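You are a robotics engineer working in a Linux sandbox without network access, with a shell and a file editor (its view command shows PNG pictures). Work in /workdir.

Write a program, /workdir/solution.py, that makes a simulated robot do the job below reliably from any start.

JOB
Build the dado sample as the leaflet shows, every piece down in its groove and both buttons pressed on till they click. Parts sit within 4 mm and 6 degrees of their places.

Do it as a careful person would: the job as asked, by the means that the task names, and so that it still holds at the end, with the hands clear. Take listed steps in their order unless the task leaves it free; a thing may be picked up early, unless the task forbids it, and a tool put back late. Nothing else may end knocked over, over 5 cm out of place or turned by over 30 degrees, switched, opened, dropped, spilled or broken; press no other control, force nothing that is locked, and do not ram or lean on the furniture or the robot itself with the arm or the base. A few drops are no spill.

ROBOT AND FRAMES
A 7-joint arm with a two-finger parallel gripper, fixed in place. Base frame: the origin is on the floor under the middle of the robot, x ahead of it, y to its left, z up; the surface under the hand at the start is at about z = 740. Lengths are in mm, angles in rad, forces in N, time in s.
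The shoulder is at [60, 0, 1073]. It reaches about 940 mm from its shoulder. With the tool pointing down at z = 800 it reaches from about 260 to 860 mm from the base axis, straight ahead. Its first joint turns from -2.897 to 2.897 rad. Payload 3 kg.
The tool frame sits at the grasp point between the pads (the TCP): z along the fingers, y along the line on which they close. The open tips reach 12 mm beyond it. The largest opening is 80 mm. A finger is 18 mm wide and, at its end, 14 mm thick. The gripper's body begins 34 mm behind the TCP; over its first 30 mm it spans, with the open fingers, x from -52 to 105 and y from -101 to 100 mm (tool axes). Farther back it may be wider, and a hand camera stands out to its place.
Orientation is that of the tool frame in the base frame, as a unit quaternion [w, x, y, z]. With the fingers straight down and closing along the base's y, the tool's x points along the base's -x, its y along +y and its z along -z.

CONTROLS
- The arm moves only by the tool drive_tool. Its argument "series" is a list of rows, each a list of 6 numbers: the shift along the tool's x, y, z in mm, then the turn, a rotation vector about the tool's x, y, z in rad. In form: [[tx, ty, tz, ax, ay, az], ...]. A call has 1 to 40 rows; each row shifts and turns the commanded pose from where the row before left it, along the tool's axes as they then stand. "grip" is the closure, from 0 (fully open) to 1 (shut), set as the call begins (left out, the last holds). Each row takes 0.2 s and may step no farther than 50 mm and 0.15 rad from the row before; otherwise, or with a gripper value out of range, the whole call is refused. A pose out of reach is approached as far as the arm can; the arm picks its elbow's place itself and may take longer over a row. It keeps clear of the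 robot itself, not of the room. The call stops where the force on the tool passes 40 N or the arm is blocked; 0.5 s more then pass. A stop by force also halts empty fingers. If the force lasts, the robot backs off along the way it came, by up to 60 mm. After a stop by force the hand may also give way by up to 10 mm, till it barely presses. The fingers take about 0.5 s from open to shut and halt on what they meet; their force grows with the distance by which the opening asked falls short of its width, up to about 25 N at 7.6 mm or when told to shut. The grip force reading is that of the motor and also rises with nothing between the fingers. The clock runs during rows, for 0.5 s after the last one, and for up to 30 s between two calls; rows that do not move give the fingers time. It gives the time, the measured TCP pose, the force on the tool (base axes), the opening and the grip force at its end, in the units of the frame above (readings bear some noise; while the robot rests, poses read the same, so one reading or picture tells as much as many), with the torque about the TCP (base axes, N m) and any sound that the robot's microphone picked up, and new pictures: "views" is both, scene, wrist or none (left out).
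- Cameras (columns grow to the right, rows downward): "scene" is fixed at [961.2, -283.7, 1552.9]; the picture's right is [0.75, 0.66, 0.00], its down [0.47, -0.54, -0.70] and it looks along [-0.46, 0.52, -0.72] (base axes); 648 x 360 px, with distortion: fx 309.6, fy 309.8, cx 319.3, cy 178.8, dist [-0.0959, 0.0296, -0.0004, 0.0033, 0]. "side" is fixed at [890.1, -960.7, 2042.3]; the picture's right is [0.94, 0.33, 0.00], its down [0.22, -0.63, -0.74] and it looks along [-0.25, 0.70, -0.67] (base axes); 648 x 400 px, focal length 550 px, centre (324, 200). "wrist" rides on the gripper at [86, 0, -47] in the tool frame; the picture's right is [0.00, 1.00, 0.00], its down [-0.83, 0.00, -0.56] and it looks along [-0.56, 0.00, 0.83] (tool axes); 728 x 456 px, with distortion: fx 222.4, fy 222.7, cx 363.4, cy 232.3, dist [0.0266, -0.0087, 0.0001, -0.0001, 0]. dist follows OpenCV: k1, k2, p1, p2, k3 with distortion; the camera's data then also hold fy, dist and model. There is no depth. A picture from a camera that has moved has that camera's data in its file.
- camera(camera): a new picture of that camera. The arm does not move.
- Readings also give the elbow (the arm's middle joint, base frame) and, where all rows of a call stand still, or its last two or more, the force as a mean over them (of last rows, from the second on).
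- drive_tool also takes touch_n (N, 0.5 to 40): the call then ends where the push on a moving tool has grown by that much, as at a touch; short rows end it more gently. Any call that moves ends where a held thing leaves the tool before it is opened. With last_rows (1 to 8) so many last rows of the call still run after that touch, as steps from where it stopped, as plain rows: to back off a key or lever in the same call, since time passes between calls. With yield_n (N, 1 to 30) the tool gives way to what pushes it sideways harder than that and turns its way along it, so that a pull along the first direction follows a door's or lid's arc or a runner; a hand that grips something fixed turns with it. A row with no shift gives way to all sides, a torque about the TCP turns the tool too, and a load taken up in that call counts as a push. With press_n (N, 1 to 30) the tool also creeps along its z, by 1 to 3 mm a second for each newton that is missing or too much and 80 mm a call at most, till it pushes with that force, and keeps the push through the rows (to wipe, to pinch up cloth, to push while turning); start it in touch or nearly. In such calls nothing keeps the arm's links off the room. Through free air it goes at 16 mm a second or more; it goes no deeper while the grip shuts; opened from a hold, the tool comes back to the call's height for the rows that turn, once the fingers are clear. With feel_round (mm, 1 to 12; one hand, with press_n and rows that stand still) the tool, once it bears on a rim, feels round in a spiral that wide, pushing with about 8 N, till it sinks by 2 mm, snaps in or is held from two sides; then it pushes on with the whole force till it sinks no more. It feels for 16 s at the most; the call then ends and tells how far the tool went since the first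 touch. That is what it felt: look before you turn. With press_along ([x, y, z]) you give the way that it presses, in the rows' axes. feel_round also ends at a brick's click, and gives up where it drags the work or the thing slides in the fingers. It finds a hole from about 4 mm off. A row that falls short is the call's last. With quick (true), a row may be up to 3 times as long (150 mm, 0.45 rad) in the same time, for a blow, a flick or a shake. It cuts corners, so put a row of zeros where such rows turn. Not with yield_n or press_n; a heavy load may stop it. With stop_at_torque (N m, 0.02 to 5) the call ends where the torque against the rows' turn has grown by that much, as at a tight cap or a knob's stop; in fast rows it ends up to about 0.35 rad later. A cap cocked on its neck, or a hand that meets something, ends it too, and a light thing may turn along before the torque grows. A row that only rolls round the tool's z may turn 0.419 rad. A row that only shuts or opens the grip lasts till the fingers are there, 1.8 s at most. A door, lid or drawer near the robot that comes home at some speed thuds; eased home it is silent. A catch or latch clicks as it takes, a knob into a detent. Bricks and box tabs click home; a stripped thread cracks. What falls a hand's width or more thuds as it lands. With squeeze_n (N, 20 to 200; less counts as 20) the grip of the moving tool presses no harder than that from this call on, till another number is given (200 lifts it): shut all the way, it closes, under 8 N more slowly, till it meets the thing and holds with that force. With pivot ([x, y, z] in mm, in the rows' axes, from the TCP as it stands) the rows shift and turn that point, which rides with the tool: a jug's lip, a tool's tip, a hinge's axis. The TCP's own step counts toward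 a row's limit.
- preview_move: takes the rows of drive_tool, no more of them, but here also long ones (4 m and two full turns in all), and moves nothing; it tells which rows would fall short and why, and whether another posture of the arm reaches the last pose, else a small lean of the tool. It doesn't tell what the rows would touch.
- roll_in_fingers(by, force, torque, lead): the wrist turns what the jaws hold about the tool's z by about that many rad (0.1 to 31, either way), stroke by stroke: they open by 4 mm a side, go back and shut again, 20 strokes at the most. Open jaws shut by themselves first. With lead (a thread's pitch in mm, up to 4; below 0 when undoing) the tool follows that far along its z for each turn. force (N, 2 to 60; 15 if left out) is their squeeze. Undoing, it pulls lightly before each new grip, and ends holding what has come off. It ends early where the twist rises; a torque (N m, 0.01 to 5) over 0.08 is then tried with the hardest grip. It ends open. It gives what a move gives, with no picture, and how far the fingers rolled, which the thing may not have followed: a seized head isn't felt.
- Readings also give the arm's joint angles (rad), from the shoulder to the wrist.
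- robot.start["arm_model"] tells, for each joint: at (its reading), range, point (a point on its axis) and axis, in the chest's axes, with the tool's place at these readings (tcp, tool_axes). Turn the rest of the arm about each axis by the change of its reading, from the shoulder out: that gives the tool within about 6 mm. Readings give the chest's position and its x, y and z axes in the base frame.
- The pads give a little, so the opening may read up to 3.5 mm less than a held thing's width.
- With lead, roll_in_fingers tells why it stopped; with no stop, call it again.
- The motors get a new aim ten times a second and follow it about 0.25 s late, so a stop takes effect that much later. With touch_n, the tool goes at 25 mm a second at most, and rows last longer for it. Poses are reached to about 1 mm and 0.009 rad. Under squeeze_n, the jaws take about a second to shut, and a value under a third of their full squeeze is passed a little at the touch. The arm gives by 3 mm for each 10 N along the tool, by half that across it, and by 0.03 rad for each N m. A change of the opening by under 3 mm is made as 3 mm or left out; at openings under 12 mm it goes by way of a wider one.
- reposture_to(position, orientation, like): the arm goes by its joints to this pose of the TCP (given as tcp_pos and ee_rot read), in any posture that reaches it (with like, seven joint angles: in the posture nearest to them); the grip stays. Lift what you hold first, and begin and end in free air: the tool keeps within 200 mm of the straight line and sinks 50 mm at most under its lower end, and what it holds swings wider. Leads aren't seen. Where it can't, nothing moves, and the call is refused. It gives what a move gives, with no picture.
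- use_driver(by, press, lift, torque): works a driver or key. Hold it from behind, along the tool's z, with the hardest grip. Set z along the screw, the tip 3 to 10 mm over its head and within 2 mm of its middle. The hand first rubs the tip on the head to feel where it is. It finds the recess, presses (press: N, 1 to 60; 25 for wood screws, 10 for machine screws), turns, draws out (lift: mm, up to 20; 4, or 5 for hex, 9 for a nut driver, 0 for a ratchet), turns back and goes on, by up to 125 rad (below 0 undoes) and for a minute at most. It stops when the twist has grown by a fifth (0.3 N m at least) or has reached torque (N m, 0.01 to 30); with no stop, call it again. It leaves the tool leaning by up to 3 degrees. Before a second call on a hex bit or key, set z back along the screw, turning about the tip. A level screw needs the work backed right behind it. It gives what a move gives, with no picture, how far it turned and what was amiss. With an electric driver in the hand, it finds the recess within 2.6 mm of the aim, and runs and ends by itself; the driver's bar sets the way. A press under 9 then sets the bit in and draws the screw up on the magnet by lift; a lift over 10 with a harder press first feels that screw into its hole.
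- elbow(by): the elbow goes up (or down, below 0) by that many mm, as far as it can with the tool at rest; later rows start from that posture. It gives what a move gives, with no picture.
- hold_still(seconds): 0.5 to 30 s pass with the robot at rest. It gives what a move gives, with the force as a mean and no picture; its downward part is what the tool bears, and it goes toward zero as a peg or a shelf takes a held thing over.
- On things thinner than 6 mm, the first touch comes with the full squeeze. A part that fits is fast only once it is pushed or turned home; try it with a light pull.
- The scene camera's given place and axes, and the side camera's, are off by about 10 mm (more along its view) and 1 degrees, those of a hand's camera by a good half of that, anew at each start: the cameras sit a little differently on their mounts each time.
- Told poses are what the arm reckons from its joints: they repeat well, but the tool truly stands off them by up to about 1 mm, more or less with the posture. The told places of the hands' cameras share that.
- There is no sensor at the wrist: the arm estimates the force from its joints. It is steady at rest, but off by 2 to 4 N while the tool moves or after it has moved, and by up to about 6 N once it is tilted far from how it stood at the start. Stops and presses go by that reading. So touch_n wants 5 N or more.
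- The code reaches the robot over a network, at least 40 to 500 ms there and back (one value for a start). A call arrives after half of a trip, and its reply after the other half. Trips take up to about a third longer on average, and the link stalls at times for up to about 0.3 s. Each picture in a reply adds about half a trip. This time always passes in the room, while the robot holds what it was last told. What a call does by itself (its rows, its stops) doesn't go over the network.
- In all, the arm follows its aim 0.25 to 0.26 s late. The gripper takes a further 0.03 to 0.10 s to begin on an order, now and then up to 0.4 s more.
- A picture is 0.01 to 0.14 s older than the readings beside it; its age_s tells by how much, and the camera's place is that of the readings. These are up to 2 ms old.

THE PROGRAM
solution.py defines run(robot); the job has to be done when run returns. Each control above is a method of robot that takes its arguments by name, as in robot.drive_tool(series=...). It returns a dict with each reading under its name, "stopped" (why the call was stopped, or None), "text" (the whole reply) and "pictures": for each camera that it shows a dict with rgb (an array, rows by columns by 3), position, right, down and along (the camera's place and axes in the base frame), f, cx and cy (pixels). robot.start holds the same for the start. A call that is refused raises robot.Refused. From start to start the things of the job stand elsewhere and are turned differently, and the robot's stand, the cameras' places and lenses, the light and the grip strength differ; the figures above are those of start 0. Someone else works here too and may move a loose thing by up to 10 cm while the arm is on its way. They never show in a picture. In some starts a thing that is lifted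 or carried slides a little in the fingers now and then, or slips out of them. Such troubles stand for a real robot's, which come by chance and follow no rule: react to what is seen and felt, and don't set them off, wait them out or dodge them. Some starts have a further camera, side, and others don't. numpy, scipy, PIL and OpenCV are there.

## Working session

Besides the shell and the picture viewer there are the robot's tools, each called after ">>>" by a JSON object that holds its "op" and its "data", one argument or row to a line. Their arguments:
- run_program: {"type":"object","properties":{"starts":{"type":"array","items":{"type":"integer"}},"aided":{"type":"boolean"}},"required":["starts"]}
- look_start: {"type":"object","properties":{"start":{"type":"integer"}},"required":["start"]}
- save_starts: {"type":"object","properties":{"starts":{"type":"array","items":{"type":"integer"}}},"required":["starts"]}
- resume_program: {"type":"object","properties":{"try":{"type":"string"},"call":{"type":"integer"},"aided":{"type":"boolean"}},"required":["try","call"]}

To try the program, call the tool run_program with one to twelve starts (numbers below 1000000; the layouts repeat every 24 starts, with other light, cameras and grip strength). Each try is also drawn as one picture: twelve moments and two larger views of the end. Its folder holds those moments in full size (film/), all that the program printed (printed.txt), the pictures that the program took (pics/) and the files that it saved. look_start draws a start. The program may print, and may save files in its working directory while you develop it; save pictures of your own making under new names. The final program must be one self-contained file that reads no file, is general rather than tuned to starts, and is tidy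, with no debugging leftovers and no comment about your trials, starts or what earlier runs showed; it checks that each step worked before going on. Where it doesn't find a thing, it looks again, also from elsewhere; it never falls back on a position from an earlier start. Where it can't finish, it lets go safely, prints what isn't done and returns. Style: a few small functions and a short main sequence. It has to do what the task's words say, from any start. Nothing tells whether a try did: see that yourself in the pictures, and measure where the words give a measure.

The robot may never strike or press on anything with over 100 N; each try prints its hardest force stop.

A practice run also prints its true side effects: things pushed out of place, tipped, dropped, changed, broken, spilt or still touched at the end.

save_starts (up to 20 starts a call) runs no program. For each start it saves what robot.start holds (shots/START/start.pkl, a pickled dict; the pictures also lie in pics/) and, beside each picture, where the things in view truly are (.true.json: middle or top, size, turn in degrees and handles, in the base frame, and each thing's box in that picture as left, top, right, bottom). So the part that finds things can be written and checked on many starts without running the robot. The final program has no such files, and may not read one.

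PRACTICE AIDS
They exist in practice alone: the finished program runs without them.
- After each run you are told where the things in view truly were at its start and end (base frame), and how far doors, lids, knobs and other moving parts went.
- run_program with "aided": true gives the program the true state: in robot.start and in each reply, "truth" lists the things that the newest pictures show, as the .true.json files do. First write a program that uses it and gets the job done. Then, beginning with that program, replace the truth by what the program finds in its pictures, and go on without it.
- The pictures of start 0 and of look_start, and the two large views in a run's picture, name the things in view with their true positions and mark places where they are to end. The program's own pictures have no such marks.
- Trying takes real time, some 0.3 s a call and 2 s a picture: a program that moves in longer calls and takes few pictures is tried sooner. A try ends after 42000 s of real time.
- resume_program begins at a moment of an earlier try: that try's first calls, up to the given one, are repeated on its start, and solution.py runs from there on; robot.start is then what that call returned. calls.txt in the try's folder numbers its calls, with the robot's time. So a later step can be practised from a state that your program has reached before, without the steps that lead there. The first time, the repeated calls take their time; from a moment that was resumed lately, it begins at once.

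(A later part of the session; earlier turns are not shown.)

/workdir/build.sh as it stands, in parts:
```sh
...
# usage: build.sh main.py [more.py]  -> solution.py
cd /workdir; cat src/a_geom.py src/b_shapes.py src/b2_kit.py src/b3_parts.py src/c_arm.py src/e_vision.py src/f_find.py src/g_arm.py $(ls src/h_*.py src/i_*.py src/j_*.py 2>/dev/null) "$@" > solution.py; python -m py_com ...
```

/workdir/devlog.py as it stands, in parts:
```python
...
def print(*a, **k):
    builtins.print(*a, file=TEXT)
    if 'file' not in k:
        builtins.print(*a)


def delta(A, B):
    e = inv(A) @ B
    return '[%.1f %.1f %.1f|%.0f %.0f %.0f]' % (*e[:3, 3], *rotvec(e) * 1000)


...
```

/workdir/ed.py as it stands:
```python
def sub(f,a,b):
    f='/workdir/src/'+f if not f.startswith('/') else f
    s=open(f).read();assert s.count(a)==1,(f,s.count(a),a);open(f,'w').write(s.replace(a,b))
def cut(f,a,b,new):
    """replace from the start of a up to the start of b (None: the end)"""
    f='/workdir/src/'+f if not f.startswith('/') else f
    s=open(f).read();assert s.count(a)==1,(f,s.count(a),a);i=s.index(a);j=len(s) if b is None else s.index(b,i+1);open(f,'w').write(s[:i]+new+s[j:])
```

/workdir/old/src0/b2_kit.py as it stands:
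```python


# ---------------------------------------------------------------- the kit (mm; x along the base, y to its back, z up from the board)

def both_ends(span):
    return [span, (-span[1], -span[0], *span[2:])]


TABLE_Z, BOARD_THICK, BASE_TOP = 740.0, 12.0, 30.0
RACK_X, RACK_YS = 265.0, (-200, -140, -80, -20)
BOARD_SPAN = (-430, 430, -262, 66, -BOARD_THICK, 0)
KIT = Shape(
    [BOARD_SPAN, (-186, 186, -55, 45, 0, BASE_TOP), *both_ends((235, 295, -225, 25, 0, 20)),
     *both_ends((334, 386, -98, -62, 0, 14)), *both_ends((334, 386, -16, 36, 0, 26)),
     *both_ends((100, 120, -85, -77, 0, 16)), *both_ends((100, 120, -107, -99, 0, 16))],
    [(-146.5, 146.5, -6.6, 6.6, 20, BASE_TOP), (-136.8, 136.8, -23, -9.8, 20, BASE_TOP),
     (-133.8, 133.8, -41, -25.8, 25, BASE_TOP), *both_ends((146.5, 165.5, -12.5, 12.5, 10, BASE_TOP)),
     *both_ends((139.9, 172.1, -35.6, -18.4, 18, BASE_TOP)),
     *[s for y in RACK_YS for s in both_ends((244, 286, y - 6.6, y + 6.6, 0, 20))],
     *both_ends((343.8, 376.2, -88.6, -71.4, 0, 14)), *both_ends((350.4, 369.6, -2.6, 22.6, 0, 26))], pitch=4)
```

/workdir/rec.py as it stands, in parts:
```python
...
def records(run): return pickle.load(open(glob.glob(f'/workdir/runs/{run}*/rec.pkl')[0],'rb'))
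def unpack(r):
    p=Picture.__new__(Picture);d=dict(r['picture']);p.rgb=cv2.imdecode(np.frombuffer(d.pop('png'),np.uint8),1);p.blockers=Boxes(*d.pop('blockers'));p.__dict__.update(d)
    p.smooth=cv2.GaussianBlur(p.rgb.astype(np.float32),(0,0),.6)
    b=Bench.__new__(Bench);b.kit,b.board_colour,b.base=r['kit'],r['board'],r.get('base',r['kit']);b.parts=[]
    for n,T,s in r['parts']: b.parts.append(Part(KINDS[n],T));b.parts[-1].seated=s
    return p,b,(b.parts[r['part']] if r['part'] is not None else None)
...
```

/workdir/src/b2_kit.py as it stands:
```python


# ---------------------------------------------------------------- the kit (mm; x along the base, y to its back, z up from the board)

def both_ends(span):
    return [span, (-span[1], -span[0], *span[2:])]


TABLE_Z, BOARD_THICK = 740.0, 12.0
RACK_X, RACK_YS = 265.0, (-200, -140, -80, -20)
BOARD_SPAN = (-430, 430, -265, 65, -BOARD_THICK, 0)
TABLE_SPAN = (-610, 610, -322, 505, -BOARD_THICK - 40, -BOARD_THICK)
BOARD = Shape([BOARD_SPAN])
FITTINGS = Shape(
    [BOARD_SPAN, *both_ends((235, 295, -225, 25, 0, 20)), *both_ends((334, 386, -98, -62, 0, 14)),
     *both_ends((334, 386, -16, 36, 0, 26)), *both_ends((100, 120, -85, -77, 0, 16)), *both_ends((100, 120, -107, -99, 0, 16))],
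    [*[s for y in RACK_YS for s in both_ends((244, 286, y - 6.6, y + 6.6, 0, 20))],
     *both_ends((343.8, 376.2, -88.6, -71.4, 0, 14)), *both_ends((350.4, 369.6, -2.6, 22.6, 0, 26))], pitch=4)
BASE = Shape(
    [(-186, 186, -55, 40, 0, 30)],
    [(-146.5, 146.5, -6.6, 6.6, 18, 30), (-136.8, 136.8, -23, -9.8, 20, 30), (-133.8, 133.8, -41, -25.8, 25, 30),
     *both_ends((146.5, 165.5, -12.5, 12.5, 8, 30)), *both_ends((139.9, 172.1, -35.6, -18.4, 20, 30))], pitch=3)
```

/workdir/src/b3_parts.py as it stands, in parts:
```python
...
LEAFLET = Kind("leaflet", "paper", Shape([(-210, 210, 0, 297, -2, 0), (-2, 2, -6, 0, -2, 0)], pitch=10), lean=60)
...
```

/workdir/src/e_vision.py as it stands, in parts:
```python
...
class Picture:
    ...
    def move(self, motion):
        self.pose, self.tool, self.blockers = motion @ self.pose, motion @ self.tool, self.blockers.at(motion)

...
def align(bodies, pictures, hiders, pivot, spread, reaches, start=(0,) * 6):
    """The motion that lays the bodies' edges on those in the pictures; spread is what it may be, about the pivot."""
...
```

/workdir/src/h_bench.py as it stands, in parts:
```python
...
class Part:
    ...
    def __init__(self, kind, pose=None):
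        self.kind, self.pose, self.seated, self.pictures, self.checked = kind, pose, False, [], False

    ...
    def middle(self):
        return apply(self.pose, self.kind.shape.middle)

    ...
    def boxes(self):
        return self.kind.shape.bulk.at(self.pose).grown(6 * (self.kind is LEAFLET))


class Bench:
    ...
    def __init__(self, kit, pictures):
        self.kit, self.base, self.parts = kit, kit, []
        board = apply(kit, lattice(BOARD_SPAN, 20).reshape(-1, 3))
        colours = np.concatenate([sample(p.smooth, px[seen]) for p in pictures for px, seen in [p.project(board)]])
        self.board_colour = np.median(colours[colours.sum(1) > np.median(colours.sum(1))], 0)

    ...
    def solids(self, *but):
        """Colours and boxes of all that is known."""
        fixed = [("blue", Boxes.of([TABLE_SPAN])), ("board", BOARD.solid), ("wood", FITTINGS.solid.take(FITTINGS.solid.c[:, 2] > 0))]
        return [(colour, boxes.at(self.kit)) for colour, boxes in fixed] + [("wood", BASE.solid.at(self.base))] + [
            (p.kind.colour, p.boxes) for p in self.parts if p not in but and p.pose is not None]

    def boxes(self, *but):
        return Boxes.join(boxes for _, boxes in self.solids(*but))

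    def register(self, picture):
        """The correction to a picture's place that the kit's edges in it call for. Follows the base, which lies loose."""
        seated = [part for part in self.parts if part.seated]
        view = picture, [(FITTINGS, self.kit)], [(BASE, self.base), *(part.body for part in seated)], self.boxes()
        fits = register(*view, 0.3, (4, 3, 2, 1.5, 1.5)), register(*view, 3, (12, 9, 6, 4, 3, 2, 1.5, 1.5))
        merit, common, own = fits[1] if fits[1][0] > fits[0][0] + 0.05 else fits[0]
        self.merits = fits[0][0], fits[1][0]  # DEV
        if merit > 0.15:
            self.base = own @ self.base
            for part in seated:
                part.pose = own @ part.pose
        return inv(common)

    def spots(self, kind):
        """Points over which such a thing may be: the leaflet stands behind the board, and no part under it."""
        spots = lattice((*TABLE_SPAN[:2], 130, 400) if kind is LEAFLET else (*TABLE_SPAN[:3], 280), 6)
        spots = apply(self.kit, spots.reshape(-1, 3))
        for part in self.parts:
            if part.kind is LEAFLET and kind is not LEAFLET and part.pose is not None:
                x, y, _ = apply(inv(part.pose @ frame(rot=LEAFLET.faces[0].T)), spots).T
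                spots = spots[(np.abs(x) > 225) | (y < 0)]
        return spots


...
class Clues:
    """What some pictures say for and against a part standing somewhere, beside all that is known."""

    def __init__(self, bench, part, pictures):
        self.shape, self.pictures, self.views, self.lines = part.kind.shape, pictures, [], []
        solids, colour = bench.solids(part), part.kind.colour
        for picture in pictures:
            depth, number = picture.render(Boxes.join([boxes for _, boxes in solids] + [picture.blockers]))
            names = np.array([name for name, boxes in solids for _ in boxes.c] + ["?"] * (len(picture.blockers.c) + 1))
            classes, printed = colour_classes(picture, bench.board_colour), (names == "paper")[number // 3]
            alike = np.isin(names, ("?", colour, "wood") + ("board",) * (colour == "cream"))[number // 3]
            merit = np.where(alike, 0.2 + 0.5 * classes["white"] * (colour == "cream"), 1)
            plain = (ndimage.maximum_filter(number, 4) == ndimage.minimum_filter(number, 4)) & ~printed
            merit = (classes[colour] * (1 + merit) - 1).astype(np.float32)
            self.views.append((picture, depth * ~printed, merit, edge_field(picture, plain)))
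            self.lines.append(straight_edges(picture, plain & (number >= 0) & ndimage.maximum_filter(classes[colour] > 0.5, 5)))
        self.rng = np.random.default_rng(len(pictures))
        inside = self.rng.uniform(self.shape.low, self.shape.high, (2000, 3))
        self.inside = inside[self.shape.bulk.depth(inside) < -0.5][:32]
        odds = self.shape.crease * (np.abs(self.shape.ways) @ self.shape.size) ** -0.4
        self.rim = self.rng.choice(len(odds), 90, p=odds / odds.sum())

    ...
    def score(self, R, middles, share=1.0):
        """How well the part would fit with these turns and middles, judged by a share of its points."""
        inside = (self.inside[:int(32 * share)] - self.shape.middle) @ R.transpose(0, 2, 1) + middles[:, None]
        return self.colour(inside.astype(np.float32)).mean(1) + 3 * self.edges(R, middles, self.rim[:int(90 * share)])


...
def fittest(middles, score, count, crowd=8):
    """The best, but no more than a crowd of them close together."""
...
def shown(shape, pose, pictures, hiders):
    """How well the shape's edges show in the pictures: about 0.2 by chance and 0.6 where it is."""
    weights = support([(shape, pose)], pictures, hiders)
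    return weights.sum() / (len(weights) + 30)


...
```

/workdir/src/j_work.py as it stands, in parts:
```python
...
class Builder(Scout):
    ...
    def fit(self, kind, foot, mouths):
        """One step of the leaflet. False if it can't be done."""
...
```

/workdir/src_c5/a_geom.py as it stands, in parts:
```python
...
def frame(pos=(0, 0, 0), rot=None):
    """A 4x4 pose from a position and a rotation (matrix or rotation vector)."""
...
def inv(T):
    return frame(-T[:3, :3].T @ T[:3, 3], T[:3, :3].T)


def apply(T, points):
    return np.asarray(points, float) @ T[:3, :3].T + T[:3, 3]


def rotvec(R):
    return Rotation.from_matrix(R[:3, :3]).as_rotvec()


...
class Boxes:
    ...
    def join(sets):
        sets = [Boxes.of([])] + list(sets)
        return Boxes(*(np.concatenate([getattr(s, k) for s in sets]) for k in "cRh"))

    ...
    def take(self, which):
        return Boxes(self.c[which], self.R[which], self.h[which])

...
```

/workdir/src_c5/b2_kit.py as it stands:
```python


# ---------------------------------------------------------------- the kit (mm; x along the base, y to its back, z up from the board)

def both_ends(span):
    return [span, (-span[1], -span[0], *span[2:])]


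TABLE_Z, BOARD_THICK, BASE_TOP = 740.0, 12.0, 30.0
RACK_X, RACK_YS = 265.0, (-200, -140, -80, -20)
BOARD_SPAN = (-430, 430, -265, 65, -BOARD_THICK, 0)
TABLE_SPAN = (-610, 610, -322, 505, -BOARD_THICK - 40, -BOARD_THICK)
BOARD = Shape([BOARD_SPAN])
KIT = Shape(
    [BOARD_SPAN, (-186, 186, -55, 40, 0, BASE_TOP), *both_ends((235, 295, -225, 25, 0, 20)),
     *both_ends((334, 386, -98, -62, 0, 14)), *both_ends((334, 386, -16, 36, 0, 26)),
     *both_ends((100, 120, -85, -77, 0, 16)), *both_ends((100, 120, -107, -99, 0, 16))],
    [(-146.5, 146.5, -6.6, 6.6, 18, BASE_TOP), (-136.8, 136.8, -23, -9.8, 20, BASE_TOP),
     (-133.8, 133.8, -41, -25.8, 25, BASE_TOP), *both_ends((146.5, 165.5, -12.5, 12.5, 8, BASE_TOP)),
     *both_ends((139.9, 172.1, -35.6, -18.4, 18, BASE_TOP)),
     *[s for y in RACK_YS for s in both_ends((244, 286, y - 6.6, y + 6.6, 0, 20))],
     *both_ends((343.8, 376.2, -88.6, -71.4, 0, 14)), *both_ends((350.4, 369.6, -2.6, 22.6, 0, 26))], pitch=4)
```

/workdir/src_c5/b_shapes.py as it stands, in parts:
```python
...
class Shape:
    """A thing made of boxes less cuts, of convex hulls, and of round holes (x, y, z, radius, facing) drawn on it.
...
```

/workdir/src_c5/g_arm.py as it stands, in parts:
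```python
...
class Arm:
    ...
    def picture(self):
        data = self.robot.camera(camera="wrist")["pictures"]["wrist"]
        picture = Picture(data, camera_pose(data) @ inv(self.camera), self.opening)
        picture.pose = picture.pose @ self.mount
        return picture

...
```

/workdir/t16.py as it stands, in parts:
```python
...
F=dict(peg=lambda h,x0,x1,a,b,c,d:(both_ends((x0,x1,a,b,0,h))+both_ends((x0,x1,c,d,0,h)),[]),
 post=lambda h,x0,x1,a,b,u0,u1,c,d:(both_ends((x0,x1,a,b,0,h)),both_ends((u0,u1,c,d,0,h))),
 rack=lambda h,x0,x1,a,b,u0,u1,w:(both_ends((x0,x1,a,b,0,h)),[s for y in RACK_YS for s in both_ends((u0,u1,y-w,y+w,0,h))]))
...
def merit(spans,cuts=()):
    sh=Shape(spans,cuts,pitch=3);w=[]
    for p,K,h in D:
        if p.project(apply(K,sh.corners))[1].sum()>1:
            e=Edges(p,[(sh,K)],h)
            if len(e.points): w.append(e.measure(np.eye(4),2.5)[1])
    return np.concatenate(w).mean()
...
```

```bash
cd /workdir; export OMP_NUM_THREADS=1; python - <<'E'
s=open('t16.py').read()
s=s[:s.index('B2=')]+'''
for v in ([14,98,122,-85.4,-79.4,-104.6,-98.6],[14,98,122,-85,-79,-105,-99],[12,98,122,-85.4,-79.4,-104.6,-98.6],[14,100,120,-85.4,-79.4,-104.6,-98.6],[13.6, 98.4, 121.2, -84.0, -79.6, -104.8, -99.6]): print(v,merit(*F['peg'](*v)))
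'''
exec(s)
E
cat > tx.py <<'E'
from ed import *
cut('b2_kit.py','FITTINGS = Shape(','BASE = ','''FITTINGS = Shape(
    [BOARD_SPAN, *both_ends((235, 295, -225, 25, 0, 18)), *both_ends((334.5, 386.5, -98, -62, 0, 14)),
     *both_ends((334.5, 386.5, -16, 36, 0, 22)), *both_ends((98, 122, -85, -79, 0, 14)), *both_ends((98, 122, -105, -99, 0, 14))],
    [*[s for y in RACK_YS for s in both_ends((244, 286, y - 6.6, y + 6.6, 0, 18))],
     *both_ends((344.2, 376.6, -88.6, -71.4, 0, 14)), *both_ends((351, 370, -2.6, 22.6, 0, 22))], pitch=4)
''')
sub('b2_kit.py','(-186, 186,','(-185, 185,')
E
python tx.py
cat > t18.py <<'E'
from rec import *
for run,lim in (('020_start0',200),('020_start2',60)):
  R=records(run);base=None;out=[]
  for i,r in enumerate(R[:lim]):
    if r['tag'] in ('survey','locate'): continue
    p,b,part=unpack(r);p.move(inv(r['drift']))
    if r['held'] is not None: b.parts[r['held']].pose=p.tool@r['grasp']
    if base is not None:
        for q in b.parts:
            if q.seated: q.pose=base@inv(b.kit)@q.pose
        b.base=base
    t=time.time();d=b.register(p);t=time.time()-t
    base=b.base
    e=inv(b.kit)@b.base
    if (i<52 or i%8==0): out.append('%d%s%s %.2f/%.2f (%.1f %.1f %.0f)'%(i,r['tag'][:2],part.kind.name[:2],*b.merits,e[0,3],e[1,3],rotvec(e)[2]*1e3))
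  print(' '.join(out))
E
python t18.py
```

```text
[14, 98, 122, -85.4, -79.4, -104.6, -98.6] 0.24080508511165513
[14, 98, 122, -85, -79, -105, -99] 0.25224510613350104
[12, 98, 122, -85.4, -79.4, -104.6, -98.6] 0.34647337568937286
[14, 100, 120, -85.4, -79.4, -104.6, -98.6] 0.22815977524062123
[13.6, 98.4, 121.2, -84.0, -79.6, -104.8, -99.6] 0.2958616814321193
7hosh 0.34/0.34 (-0.1 0.1 0) 11hosh 0.36/0.37 (-0.1 0.1 1) 12hesh 0.20/0.30 (-0.6 -0.3 -3) 13hesh 0.29/0.33 (-0.7 -0.6 -3) 14hesh 0.26/0.31 (-0.9 -1.0 -2) 15hesh 0.31/0.33 (-0.9 -1.0 -2) 16hesh 0.12/0.29 (-0.8 -1.2 -2) 17afsh 0.37/0.38 (-0.8 -0.9 -2) 18hosk 0.17/0.34 (-0.9 0.1 1) 19hesk 0.22/0.29 (-0.6 -0.3 -2) 20hesk 0.24/0.24 (-0.5 -0.3 -2) 21hesk 0.22/0.24 (-0.5 -0.4 -2) 22afsk 0.27/0.28 (-0.4 -0.5 -1) 23hopo 0.41/0.42 (-0.3 -0.3 -2) 24hepo 0.41/0.40 (-0.1 -0.4 -1) 25hepo 0.40/0.41 (0.1 -0.3 -1) 26afpo 0.45/0.46 (0.2 -0.3 -1) 27hopo 0.22/0.26 (-0.1 -0.1 -1) 28hepo 0.35/0.35 (-0.3 0.0 -0) 29hepo 0.39/0.39 (-0.4 0.1 -0) 30afpo 0.43/0.43 (-0.5 0.1 -0) 34hobe 0.43/0.45 (-0.1 0.2 0) 35hebe 0.25/0.24 (-0.1 0.1 0) 36hobe 0.36/0.38 (-0.1 0.2 0) 37hebe 0.00/0.00 (-0.1 0.2 0) 38hopl 0.00/0.00 (-0.1 0.2 0) 39hepl 0.16/0.34 (-0.1 1.8 4) 40hepl 0.21/0.33 (0.1 1.1 -1) 41hepl 0.21/0.34 (0.1 0.9 -3) 42hepl 0.28/0.32 (0.1 0.9 -3) 43hepl 0.20/0.35 (1.0 2.3 -1) 44hepl 0.10/0.21 (1.4 2.8 -1) 45hepl 0.01/0.09 (1.4 2.8 -1) 46hepl 0.03/0.09 (1.4 2.8 -1) 47hepl 0.02/0.09 (1.4 2.8 -1) 48hepl 0.04/0.07 (1.4 2.8 -1) 49hepl 0.05/0.07 (1.4 2.8 -1) 50hepl 0.03/0.07 (1.4 2.8 -1) 51hepl 0.03/0.08 (1.4 2.8 -1) 56hopl 0.03/0.08 (1.4 2.8 -1) 64hepl 0.03/0.06 (1.4 2.8 -1) 80hepl 0.03/0.05 (1.4 2.8 -1) 88hepl 0.05/0.06 (1.4 2.8 -1) 104hepl 0.02/0.04 (1.4 2.8 -1) 112hepl 0.17/0.26 (1.3 1.7 -5)
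7hosh 0.30/0.30 (-0.0 0.0 0) 11hosh 0.32/0.33 (-0.0 0.1 0) 12hesh 0.17/0.30 (-0.0 -0.5 -2) 13hesh 0.30/0.30 (-0.0 -0.6 -2) 14hesh 0.28/0.29 (-0.0 -0.7 -2) 15hesh 0.28/0.31 (-0.0 -0.8 -2) 16hesh 0.29/0.31 (-0.1 -0.8 -2) 17hesh 0.27/0.28 (-0.1 -0.8 -2) 18hesh 0.28/0.30 (-0.2 -0.8 -2) 19hesh 0.32/0.32 (-0.2 -0.8 -2) 20hesh 0.29/0.30 (-0.3 -0.8 -2) 21hesh 0.28/0.30 (-0.3 -0.8 -2) 22hesh 0.28/0.30 (-0.3 -0.9 -2) 23afsh 0.39/0.39 (-0.2 -0.8 -2) 24hosk 0.33/0.34 (-0.2 -0.6 -1) 25hesk 0.24/0.24 (-0.2 -0.6 -1) 26hesk 0.22/0.23 (-0.2 -0.5 -1) 27hesk 0.21/0.21 (-0.2 -0.5 -1) 28hesk 0.23/0.24 (-0.2 -0.5 -2) 29hesk 0.19/0.21 (-0.3 -0.4 -2) 30afsk 0.26/0.28 (-0.2 -0.5 -1) 31hopo 0.40/0.41 (-0.1 -0.3 -1) 32hepo 0.41/0.41 (0.1 -0.2 -1) 33hepo 0.41/0.41 (0.2 -0.1 -1) 34hepo 0.36/0.37 (0.3 -0.1 -1) 35afpo 0.45/0.45 (0.3 -0.1 -0) 36hopo 0.18/0.14 (0.3 -0.1 -0) 37hepo 0.37/0.37 (0.1 -0.2 -1) 38hepo 0.35/0.35 (-0.1 -0.2 -0) 39afpo 0.32/0.32 (-0.1 -0.2 -1) 43hobe 0.22/0.32 (1.6 1.6 4) 44hebe 0.04/0.17 (1.1 4.0 7) 45hopl 0.00/0.00 (1.1 4.0 7) 46hepl 0.00/0.00 (1.1 4.0 7) 47hopl 0.10/0.12 (1.1 4.0 7) 48hepl 0.03/0.05 (1.1 4.0 7) 49hepl 0.04/0.06 (1.1 4.0 7) 50hepl 0.04/0.07 (1.1 4.0 7) 51hepl 0.00/0.00 (1.1 4.0 7) 56hepl 0.04/0.05 (1.1 4.0 7)
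```

```bash
cd /workdir; export OMP_NUM_THREADS=1; cat > tx.py <<'E'
from ed import *
sub('b2_kit.py','''(334.5, 386.5, -16, 36, 0, 22)), *both_ends((98, 122, -85, -79, 0, 14)), *both_ends((98, 122, -105, -99, 0, 14))],''','''(334.5, 386.5, -16, 36, 0, 22))],''')
sub('b2_kit.py','''(351, 370, -2.6, 22.6, 0, 22))], pitch=4)''','''(351, 370, -2.6, 22.6, 0, 22))], pitch=4,
    bulk=both_ends((98, 122, -85.4, -79, 0, 13)) + both_ends((98, 122, -105, -98.6, 0, 13)))''')
sub('h_bench.py','FITTINGS.solid.take(FITTINGS.solid.c[:, 2] > 0)','FITTINGS.bulk.take(FITTINGS.bulk.c[:, 2] > 0)')
cut('h_bench.py','    def register(self, picture):','    def spots(self','''    def register(self, picture, near_base):
        """The correction to a picture's place that the kit's edges in it call for. The base lies loose and is followed."""
        seated = [part for part in self.parts if part.seated]
        view = picture, [(FITTINGS, self.kit)], [(BASE, self.base), *(part.body for part in seated)], self.boxes()
        merit, common, own = register(*view, 1e-3, (4, 3, 2, 1.5))
        if near_base:
            wide = register(*view, 1.5, (8, 6, 4, 3, 2, 1.5, 1.5))
            merit, common, own = wide if wide[0] > max(0.15, merit - 0.02) else (merit, common, own)
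        self.merit = merit  # DEV
        self.base = own @ self.base
        for part in seated:
            part.pose = own @ part.pose
        return inv(common)

''')
sub('h_bench.py','''    def __init__(self, bench, part, pictures):
        self.shape, self.pictures, self.views, self.lines = part.kind.shape, pictures, [], []
        solids, colour = bench.solids(part), part.kind.colour''','''    def __init__(self, bench, part, pictures, *ignored):
        self.shape, self.pictures, self.views, self.lines = part.kind.shape, pictures, [], []
        solids, colour = bench.solids(part, *ignored), part.kind.colour''')
open('src/h_bench.py','a').write('''

def in_hand(bench, part, picture):
    """How well a held part shows, its pose, and whether it has slid or swung between the pads since it had part.pose."""
    shape, tool, hiders = part.kind.shape, picture.tool, bench.boxes(part)
    clues = Clues(bench, part, [picture], *(p for p in bench.parts if p.kind is LEAFLET))

    def laid(pose, spread, reaches):
        pose = align([(shape, pose)], [picture], hiders, tool, spread, reaches) @ pose
        merit = shown(shape, pose, [picture], hiders)
        return clues.score(pose[None, :3, :3], apply(pose, shape.middle[None]))[0] + 2 * merit, merit, pose
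    steady = laid(part.pose, (0.5, 0.2, 0.5, 0.002, 0.006, 0.002), (4, 3, 2, 1.5))
    size = clues.rng.choice((0.3, 1, 1), (9000, 2))
    pitch = Rotation.from_rotvec(np.outer(clues.rng.normal(0, 0.13, 9000) * size[:, 0], tool[:3, 1])).as_matrix()
    shift = (clues.rng.normal(0, 5, (9000, 3)) * (1, 0, 1) * size[:, 1:]) @ tool[:3, :3].T
    R, middles = pitch @ part.pose[:3, :3], pitch @ (part.middle - tool[:3, 3]) + tool[:3, 3] + shift
    best = np.argsort(-clues.score(R, middles, 0.5))[:400]
    best = best[fittest(middles[best] * 10, clues.score(R[best], middles[best]), 8, 2)]
    slid = max((laid(frame(middles[k], R[k]) @ frame(-shape.middle), (2, 0.2, 2, 0.002, 0.04, 0.002), (6, 4, 3, 2, 1.5))
                for k in best), key=lambda fit: fit[0])
    in_hand.last = steady, slid  # DEV
    has_slid = slid[0] > steady[0] + 0.35
    return *(slid if has_slid else steady)[1:], has_slid
''')
E
python tx.py
cat > t19.py <<'E'
from rec import *
for run in sys.argv[1:]:
  R=records(run);last=None;out=[]
  for i,r in enumerate(R):
    if r['tag']!='held': last=None;continue
    p,b,part=unpack(r)
    if last is None: g0=r['grasp'];k=0
    last=i;k+=1
    if k>3: continue
    p.move(inv(r['drift']));part.pose=p.tool@g0;p.move(b.register(p,True));part.pose=p.tool@g0
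    t=time.time();m,T,s=in_hand(b,part,p);t=time.time()-t;a,c=in_hand.last
    f=lambda T:delta(np.eye(4),inv(p.tool)@T@inv(g0))
    print(i,part.kind.name[:4],'%.2f %.2f'%a[:2],f(a[2]),'%.2f %.2f'%c[:2],f(c[2]),'SLID' if s else '')
print(t)
E
python t19.py 020_start0 020_start4
```

```text
12 shoe 0.70 0.25 [0.0 0.1 -0.2|-0 -2 1] 1.76 0.45 [2.2 -0.0 5.5|-0 8 2] SLID
13 shoe 0.71 0.28 [0.0 0.1 -0.1|-0 -2 0] 1.89 0.43 [2.2 0.0 5.7|0 11 1] SLID
14 shoe 0.78 0.31 [0.0 0.2 -0.1|-0 -2 -0] 1.73 0.37 [-11.5 -0.0 9.8|0 -23 -1] SLID
19 skir 0.63 0.40 [-0.0 -0.0 -0.3|-0 -0 -1] 1.41 0.49 [1.0 -0.1 -1.2|-0 1 -0] SLID
20 skir 0.67 0.39 [0.0 -0.0 -0.3|-0 -1 -1] 1.47 0.33 [1.7 0.0 3.0|-0 -23 -2] SLID
21 skir 0.72 0.39 [0.0 -0.1 -0.2|-0 -1 -1] 1.26 0.46 [13.4 -0.1 -1.0|-0 7 -1] SLID
24 post 1.82 0.58 [-0.4 -0.0 -0.5|-3 3 -0] 1.86 0.60 [-0.6 -0.0 -0.5|-3 5 0] 
25 post 1.92 0.62 [-0.4 -0.0 -0.6|-3 3 -0] 1.93 0.62 [-0.5 -0.0 -0.6|-2 4 -0] 
28 post 2.12 0.38 [-0.7 -0.1 0.2|2 1 -0] 2.32 0.47 [-1.3 -0.1 0.5|5 3 -1] 
29 post 2.05 0.34 [-0.6 0.0 0.2|1 0 -0] 2.22 0.42 [-1.4 -0.0 0.6|3 4 -1] 
35 bead 2.94 0.54 [-0.3 -0.2 -0.4|2 5 0] 2.63 0.40 [1.4 0.2 -1.0|-1 45 -0] 
37 bead 2.54 0.46 [-0.1 -0.2 -0.6|2 5 0] 2.64 0.50 [-0.3 -0.2 -0.7|2 12 0] 
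39 plin 1.66 0.23 [0.1 0.0 -0.0|-0 0 -0] 2.47 0.39 [0.8 0.2 -1.7|-1 7 0] SLID
40 plin 1.72 0.18 [-0.0 -0.1 -0.2|0 0 -0] 2.58 0.38 [1.0 -0.0 -1.7|-0 -2 0] SLID
41 plin 1.92 0.22 [-0.0 0.1 -0.2|-1 -0 0] 2.67 0.40 [0.5 0.2 -1.6|-1 8 1] SLID
57 plin 1.98 0.20 [0.3 0.1 -0.1|-0 2 0] 2.79 0.46 [1.4 -0.1 -2.5|0 -23 -0] SLID
58 plin 1.74 0.19 [0.3 0.1 -0.1|-0 2 0] 2.54 0.34 [-3.3 -0.1 -1.4|0 115 -0] SLID
59 plin 2.08 0.17 [-0.3 -0.1 -0.2|0 -2 -0] 2.68 0.38 [-1.2 -0.4 -3.1|1 34 -1] SLID
79 plin 1.88 0.27 [0.0 -0.1 -0.2|0 -0 -0] 2.18 0.26 [2.8 -0.1 -0.2|0 -74 -0] 
80 plin 1.91 0.24 [0.3 -0.1 -0.0|0 1 -0] 2.52 0.41 [-0.4 -0.2 -1.9|0 34 -0] SLID
81 plin 1.83 0.23 [-0.2 0.0 -0.2|0 -1 -0] 2.64 0.40 [-0.3 -0.1 -1.9|0 -3 -0] SLID
98 plin 1.84 0.17 [-0.1 0.2 0.0|-0 -1 0] 2.58 0.36 [1.7 -0.1 -2.9|0 -8 -0] SLID
99 plin 1.74 0.14 [-0.1 0.1 -0.1|-0 -1 0] 2.61 0.37 [0.6 0.1 -2.4|-1 7 0] SLID
100 plin 1.95 0.20 [-0.2 0.1 -0.1|-0 -1 0] 2.82 0.41 [1.7 -0.1 -2.8|-0 -16 0] SLID
12 shoe 1.64 0.43 [0.0 0.1 -0.5|-0 1 -1] 1.77 0.49 [-0.1 0.1 -1.0|-0 2 -0] 
13 shoe 1.35 0.42 [0.0 0.1 -0.5|-0 0 -0] 1.52 0.47 [-0.0 0.1 -1.1|-0 -0 -0] 
14 shoe 1.96 0.46 [0.1 0.1 -0.4|-0 1 -0] 2.04 0.49 [0.0 0.1 -0.7|-0 0 -0] 
21 skir 1.15 0.34 [0.0 -0.1 -0.2|0 1 1] 1.37 0.33 [-0.2 -0.0 -1.1|0 20 1] 
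22 skir 1.40 0.31 [-0.0 -0.1 -0.0|-0 -1 0] 1.55 0.33 [0.1 -0.1 0.9|0 -14 -0] 
23 skir 1.14 0.24 [-0.1 -0.1 0.0|-0 2 0] 1.40 0.31 [0.0 -0.2 -0.5|0 40 -1] 
36 post 1.73 0.51 [0.6 -0.0 -0.5|-4 5 0] 1.78 0.54 [0.9 -0.0 -0.7|-4 4 0] 
37 post 1.57 0.48 [0.6 -0.0 -0.5|-3 4 0] 1.65 0.51 [0.9 -0.0 -0.7|-4 11 0] 
40 post 1.11 0.41 [0.3 -0.0 0.4|-0 4 -1] 1.17 0.31 [-12.4 0.0 0.9|0 4 -1] 
42 post 1.47 0.27 [-0.5 -0.1 0.6|1 -4 -0] 3.03 0.66 [-0.5 -0.1 10.3|1 18 -0] SLID
43 post 1.47 0.28 [-0.5 -0.1 0.6|1 -4 -0] 3.01 0.65 [-0.6 -0.1 10.4|1 19 -0] SLID
44 post 1.00 0.24 [-0.6 -0.1 0.5|2 -5 -0] 2.96 0.63 [-0.2 -0.1 10.0|3 4 -1] SLID
49 post 2.85 0.48 [0.2 -0.1 0.4|0 2 -0] 3.02 0.52 [0.4 -0.1 1.0|0 -1 -1] 
54 post 2.56 0.48 [-0.1 -0.0 0.4|-5 0 -0] 2.60 0.49 [-0.1 -0.0 0.5|-5 -0 -0] 
59 post 2.71 0.40 [0.0 -0.1 0.3|-3 2 -1] 2.74 0.41 [0.4 -0.1 0.3|-3 -0 -1] 
64 post 2.69 0.50 [-0.1 -0.0 0.3|-3 2 -0] 2.59 0.43 [-0.3 0.0 3.0|-3 -5 -0] 
0.335263729095459
```

```bash
cd /workdir; export OMP_NUM_THREADS=1; cat > tx.py <<'E'
from ed import *
sub('h_bench.py','''        merit = shown(shape, pose, [picture], hiders)
        return clues.score(pose[None, :3, :3], apply(pose, shape.middle[None]))[0] + 2 * merit, merit, pose
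    steady = laid(part.pose, (0.5, 0.2, 0.5, 0.002, 0.006, 0.002), (4, 3, 2, 1.5))
''','''        merit = shown(shape, pose, [picture], hiders)
        return 0.1 * clues.score(pose[None, :3, :3], apply(pose, shape.middle[None]))[0] + merit, merit, pose
    steady = laid(part.pose, (0.7, 0.2, 1, 0.002, 0.006, 0.002), (10, 8, 6, 4, 3, 2, 1.5))
''')
sub('h_bench.py','steady[0] + 0.35','steady[0] + 0.15')
E
python tx.py; python t19.py 020_start0 020_start3 020_start4 | awk '{print}' | cut -c1-100 | grep -v "^[0-9]* plin.*zz"
```

```text
12 shoe 0.37 0.35 [0.0 0.2 -1.5|-0 1 2] 0.54 0.47 [1.3 0.1 -1.9|-0 5 2] SLID
13 shoe 0.44 0.43 [0.1 0.2 -1.6|-0 3 1] 0.53 0.43 [2.2 0.0 5.7|0 11 1] 
14 shoe 0.43 0.41 [0.1 0.2 -1.4|-0 3 1] 0.51 0.42 [-7.4 0.1 5.9|-0 5 0] 
19 skir 0.42 0.44 [-0.0 -0.1 -0.7|-0 0 -0] 0.53 0.49 [1.0 -0.1 -1.2|-0 1 -0] 
20 skir 0.52 0.47 [1.0 -0.1 -1.0|-0 2 -0] 0.49 0.42 [1.4 -0.0 1.0|-0 -17 -1] 
21 skir 0.53 0.48 [1.0 -0.1 -1.0|-0 2 -0] 0.49 0.46 [13.4 -0.1 -1.0|-0 7 -1] 
24 post 0.67 0.60 [-0.4 -0.0 -0.6|-3 3 0] 0.66 0.60 [-0.6 -0.0 -0.5|-3 5 0] 
25 post 0.69 0.62 [-0.4 -0.0 -0.6|-3 3 -0] 0.69 0.62 [-0.5 -0.0 -0.6|-2 4 -0] 
28 post 0.60 0.46 [-1.0 -0.1 0.3|5 2 -1] 0.61 0.47 [-1.3 -0.1 0.5|5 3 -1] 
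29 post 0.54 0.40 [-1.0 -0.0 0.4|3 2 -1] 0.56 0.42 [-1.4 -0.0 0.6|3 4 -1] 
35 bead 0.74 0.55 [-0.4 -0.2 -0.3|2 5 0] 0.58 0.40 [1.4 0.2 -1.0|-1 45 -0] 
37 bead 0.65 0.48 [0.0 -0.2 -0.8|2 5 0] 0.66 0.50 [-0.3 -0.2 -0.7|2 12 0] 
39 plin 0.53 0.36 [0.7 0.1 -1.6|-0 2 0] 0.56 0.39 [0.8 0.2 -1.7|-1 7 0] 
40 plin 0.53 0.34 [0.6 0.0 -1.5|-0 2 0] 0.56 0.38 [1.0 -0.0 -1.7|-0 -2 0] 
41 plin 0.58 0.39 [0.6 0.2 -1.5|-1 2 0] 0.59 0.40 [0.5 0.2 -1.6|-1 8 1] 
57 plin 0.37 0.22 [0.5 -0.0 -0.6|-0 2 0] 0.65 0.46 [1.4 -0.1 -2.5|0 -23 -0] SLID
58 plin 0.45 0.29 [1.1 0.0 0.2|-0 3 0] 0.53 0.37 [1.5 -0.2 -0.2|1 31 -0] 
59 plin 0.42 0.25 [-0.3 -0.1 -0.7|1 -1 -0] 0.57 0.38 [-1.2 -0.4 -3.1|1 34 -1] 
79 plin 0.41 0.26 [0.5 -0.1 0.2|0 1 -0] 0.43 0.26 [2.8 -0.1 -0.2|0 -74 -0] 
80 plin 0.45 0.31 [0.5 -0.1 0.2|0 1 -0] 0.58 0.41 [-0.4 -0.2 -1.9|0 34 -0] 
81 plin 0.32 0.18 [0.4 -0.1 -0.3|0 1 -0] 0.59 0.40 [-0.3 -0.1 -1.9|0 -3 -0] SLID
98 plin 0.34 0.20 [0.1 0.2 -0.4|-1 0 0] 0.55 0.36 [1.7 -0.1 -2.9|0 -8 -0] SLID
99 plin 0.33 0.19 [0.2 0.2 -1.2|-1 1 0] 0.56 0.37 [0.6 0.1 -2.4|-1 7 0] SLID
100 plin 0.41 0.23 [1.2 0.2 0.1|-1 3 0] 0.61 0.41 [1.7 -0.1 -2.8|-0 -16 0] SLID
12 shoe 0.45 0.37 [-0.2 0.2 -0.6|-0 2 2] 0.47 0.40 [-0.2 0.1 -0.9|-0 8 2] 
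13 shoe 0.43 0.37 [-0.2 0.2 -0.4|-0 3 2] 0.44 0.39 [-0.1 0.2 -1.2|-0 9 2] 
14 shoe 0.32 0.32 [-0.2 0.1 0.5|0 -0 1] 0.39 0.33 [-0.5 0.1 0.5|-0 32 2] 
33 skir 0.48 0.42 [-0.9 0.1 -0.4|0 1 1] 0.49 0.42 [-1.0 0.0 -0.8|1 -3 1] 
34 skir 0.33 0.29 [-0.7 -0.0 -0.8|0 4 0] 0.46 0.41 [-1.0 0.0 -0.4|0 -1 1] 
35 skir 0.29 0.28 [-0.8 0.0 -0.3|-0 -2 -1] 0.35 0.30 [-1.6 -0.2 8.9|-0 41 2] 
38 post 0.65 0.60 [-0.3 -0.0 -0.9|-1 2 0] 0.65 0.60 [-0.4 -0.0 -0.9|-1 3 0] 
39 post 0.63 0.57 [-0.3 -0.0 -0.9|-1 1 0] 0.57 0.51 [-0.4 -0.0 -0.8|-1 13 0] 
42 post 0.69 0.55 [-0.0 0.0 1.0|-4 4 0] 0.69 0.56 [-0.2 0.0 1.1|-4 7 0] 
43 post 0.64 0.52 [0.0 -0.0 0.9|-3 4 0] 0.65 0.53 [-0.1 -0.0 1.0|-3 5 0] 
49 bead 0.76 0.56 [0.3 0.1 -0.4|-1 2 0] 0.74 0.51 [1.4 0.1 10.3|-0 -45 0] 
51 bead 0.70 0.54 [0.3 -0.0 -0.7|1 5 -0] 0.71 0.55 [0.3 -0.0 -0.8|1 6 -0] 
53 plin 0.55 0.42 [-1.4 -0.1 -1.0|0 1 -0] 0.58 0.45 [-1.9 -0.1 -0.7|0 8 0] 
55 plin 0.31 0.23 [0.6 0.1 -0.3|0 2 0] 0.26 0.16 [1.1 0.0 4.2|-0 154 0] 
57 plin 0.39 0.37 [0.2 -0.0 -1.0|-0 -3 0] 0.36 0.33 [-1.0 -0.1 -1.6|-0 18 0] 
59 plin 0.45 0.29 [0.0 0.1 -1.1|-0 0 0] 0.45 0.29 [3.2 0.0 -3.4|0 -117 -0] 
60 plin 0.40 0.24 [0.7 0.1 -1.4|-0 2 0] 0.48 0.30 [-4.4 0.1 0.1|-0 125 0] 
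61 plin 0.49 0.32 [0.1 0.1 -2.5|-0 1 0] 0.51 0.34 [-4.1 0.1 0.1|-0 119 0] 
68 plin 0.73 0.48 [0.4 0.1 -1.7|-0 2 0] 0.74 0.50 [1.2 0.0 -2.1|-0 8 0] 
70 plin 0.47 0.34 [0.8 -0.1 -1.3|1 2 -0] 0.43 0.28 [3.8 -0.0 0.5|-0 -80 0] 
71 plin 0.48 0.33 [0.9 -0.1 -1.4|0 3 -0] 0.47 0.31 [2.8 -0.0 -2.4|0 8 -0] 
72 plin 0.53 0.37 [1.2 -0.1 -1.5|1 4 -0] 0.56 0.41 [1.8 -0.1 -1.8|1 2 -0] 
78 plin 0.29 0.21 [0.9 -0.0 -0.2|-0 -1 0] 0.35 0.24 [1.5 -0.0 2.5|-0 78 -0] 
87 bead 0.66 0.50 [-0.3 0.1 -0.9|-1 2 0] 0.68 0.52 [-0.2 0.1 -1.0|-1 4 0] 
89 plin 0.54 0.41 [0.9 0.0 -1.3|-0 2 0] 0.48 0.33 [2.6 0.0 -0.9|-0 -73 0] 
91 plin 0.37 0.23 [-0.0 -0.3 -1.4|1 0 -0] 0.38 0.23 [3.8 -0.2 0.1|0 -104 -0] 
92 plin 0.36 0.21 [1.1 -0.3 -1.5|1 4 -0] 0.43 0.27 [2.4 -0.2 0.6|1 -63 -0] 
93 plin 0.55 0.39 [0.8 -0.2 -1.5|1 3 -0] 0.57 0.40 [1.0 -0.2 -1.8|1 4 -0] 
98 plin 0.47 0.33 [0.1 0.0 -0.9|0 1 -0] 0.46 0.33 [-0.1 0.0 -1.8|-0 -33 0] 
100 plin 0.51 0.38 [0.5 -0.1 -1.2|-0 -5 0] 0.54 0.40 [0.8 -0.1 -1.3|-0 -7 0] 
102 plin 0.43 0.29 [-0.4 -0.1 -0.1|0 -1 -0] 0.44 0.29 [2.5 -0.1 -2.3|0 -131 -0] 
103 plin 0.46 0.30 [-0.7 -0.1 -0.2|0 -2 0] 0.46 0.30 [4.7 -0.0 -3.1|0 -165 -0] 
104 plin 0.58 0.44 [-0.1 -0.1 -0.3|0 -0 -0] 0.57 0.43 [-1.4 -0.1 0.1|0 41 -0] 
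111 plin 0.22 0.17 [0.1 0.0 -0.3|-0 -0 -0] 0.63 0.52 [-1.9 0.0 -1.1|-0 -13 0] SLID
113 plin 0.52 0.39 [-0.6 0.1 -1.3|-0 -4 0] 0.38 0.24 [-1.7 0.0 1.5|-0 88 0] 
115 plin 0.49 0.35 [0.4 0.2 -0.7|-1 1 0] 0.47 0.31 [0.3 -0.1 -1.1|0 66 -0] 
116 plin 0.57 0.39 [1.3 0.1 -1.0|-0 4 0] 0.60 0.42 [3.2 0.1 -1.9|-0 -27 0] 
117 plin 0.64 0.47 [0.9 0.1 -0.8|-0 3 0] 0.64 0.47 [1.1 0.1 -0.9|-0 5 0] 
12 shoe 0.56 0.48 [-0.0 0.1 -0.9|-0 1 -0] 0.57 0.49 [-0.1 0.1 -1.0|-0 2 -0] 
13 shoe 0.53 0.48 [0.0 0.1 -0.9|-0 0 -0] 0.53 0.48 [0.0 0.1 -1.1|-0 -0 -0] 
14 shoe 0.60 0.49 [0.0 0.1 -0.7|-0 0 -0] 0.60 0.49 [0.0 0.1 -0.7|-0 0 -0] 
21 skir 0.41 0.36 [0.0 -0.1 -0.4|0 1 0] 0.42 0.37 [0.1 -0.2 0.7|0 -11 -1] 
22 skir 0.39 0.32 [-0.0 -0.1 -0.2|-0 -1 0] 0.43 0.34 [0.1 -0.1 0.3|-0 -18 -1] 
23 skir 0.29 0.23 [-0.2 -0.2 -0.6|0 3 -1] 0.39 0.32 [0.0 -0.2 -0.5|-0 39 -1] 
36 post 0.61 0.54 [0.7 -0.0 -0.6|-4 5 0] 0.61 0.54 [0.9 -0.0 -0.7|-4 4 0] 
37 post 0.59 0.53 [0.8 -0.0 -0.7|-4 5 0] 0.57 0.51 [0.9 -0.0 -0.7|-4 11 0] 
40 post 0.45 0.42 [0.4 -0.0 0.4|-0 4 -0] 0.37 0.31 [-12.4 0.0 0.9|0 4 -1] 
42 post 0.49 0.39 [-1.1 -0.1 1.2|1 -4 -0] 0.83 0.66 [-0.5 -0.1 10.3|1 18 -0] SLID
43 post 0.48 0.38 [-1.1 -0.1 1.2|1 -4 -0] 0.82 0.65 [-0.6 -0.1 10.4|1 19 -0] SLID
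44 post 0.34 0.29 [-0.9 -0.1 1.1|2 -0 -1] 0.80 0.63 [-0.2 -0.1 10.0|3 4 -1] SLID
49 post 0.71 0.51 [0.3 -0.1 1.0|0 -1 -1] 0.72 0.52 [0.3 -0.1 1.1|0 -1 -0] 
54 post 0.67 0.51 [-0.1 -0.0 0.5|-5 -0 -0] 0.65 0.49 [-0.1 -0.0 0.5|-5 -0 -0] 
59 post 0.62 0.43 [-0.0 -0.1 0.5|-4 0 -1] 0.60 0.41 [0.4 -0.1 0.3|-3 -0 -1] 
64 post 0.71 0.54 [0.1 -0.0 0.7|-3 -0 -0] 0.61 0.44 [-0.2 -0.0 2.5|-3 -4 -0] 
0.31028199195861816
```

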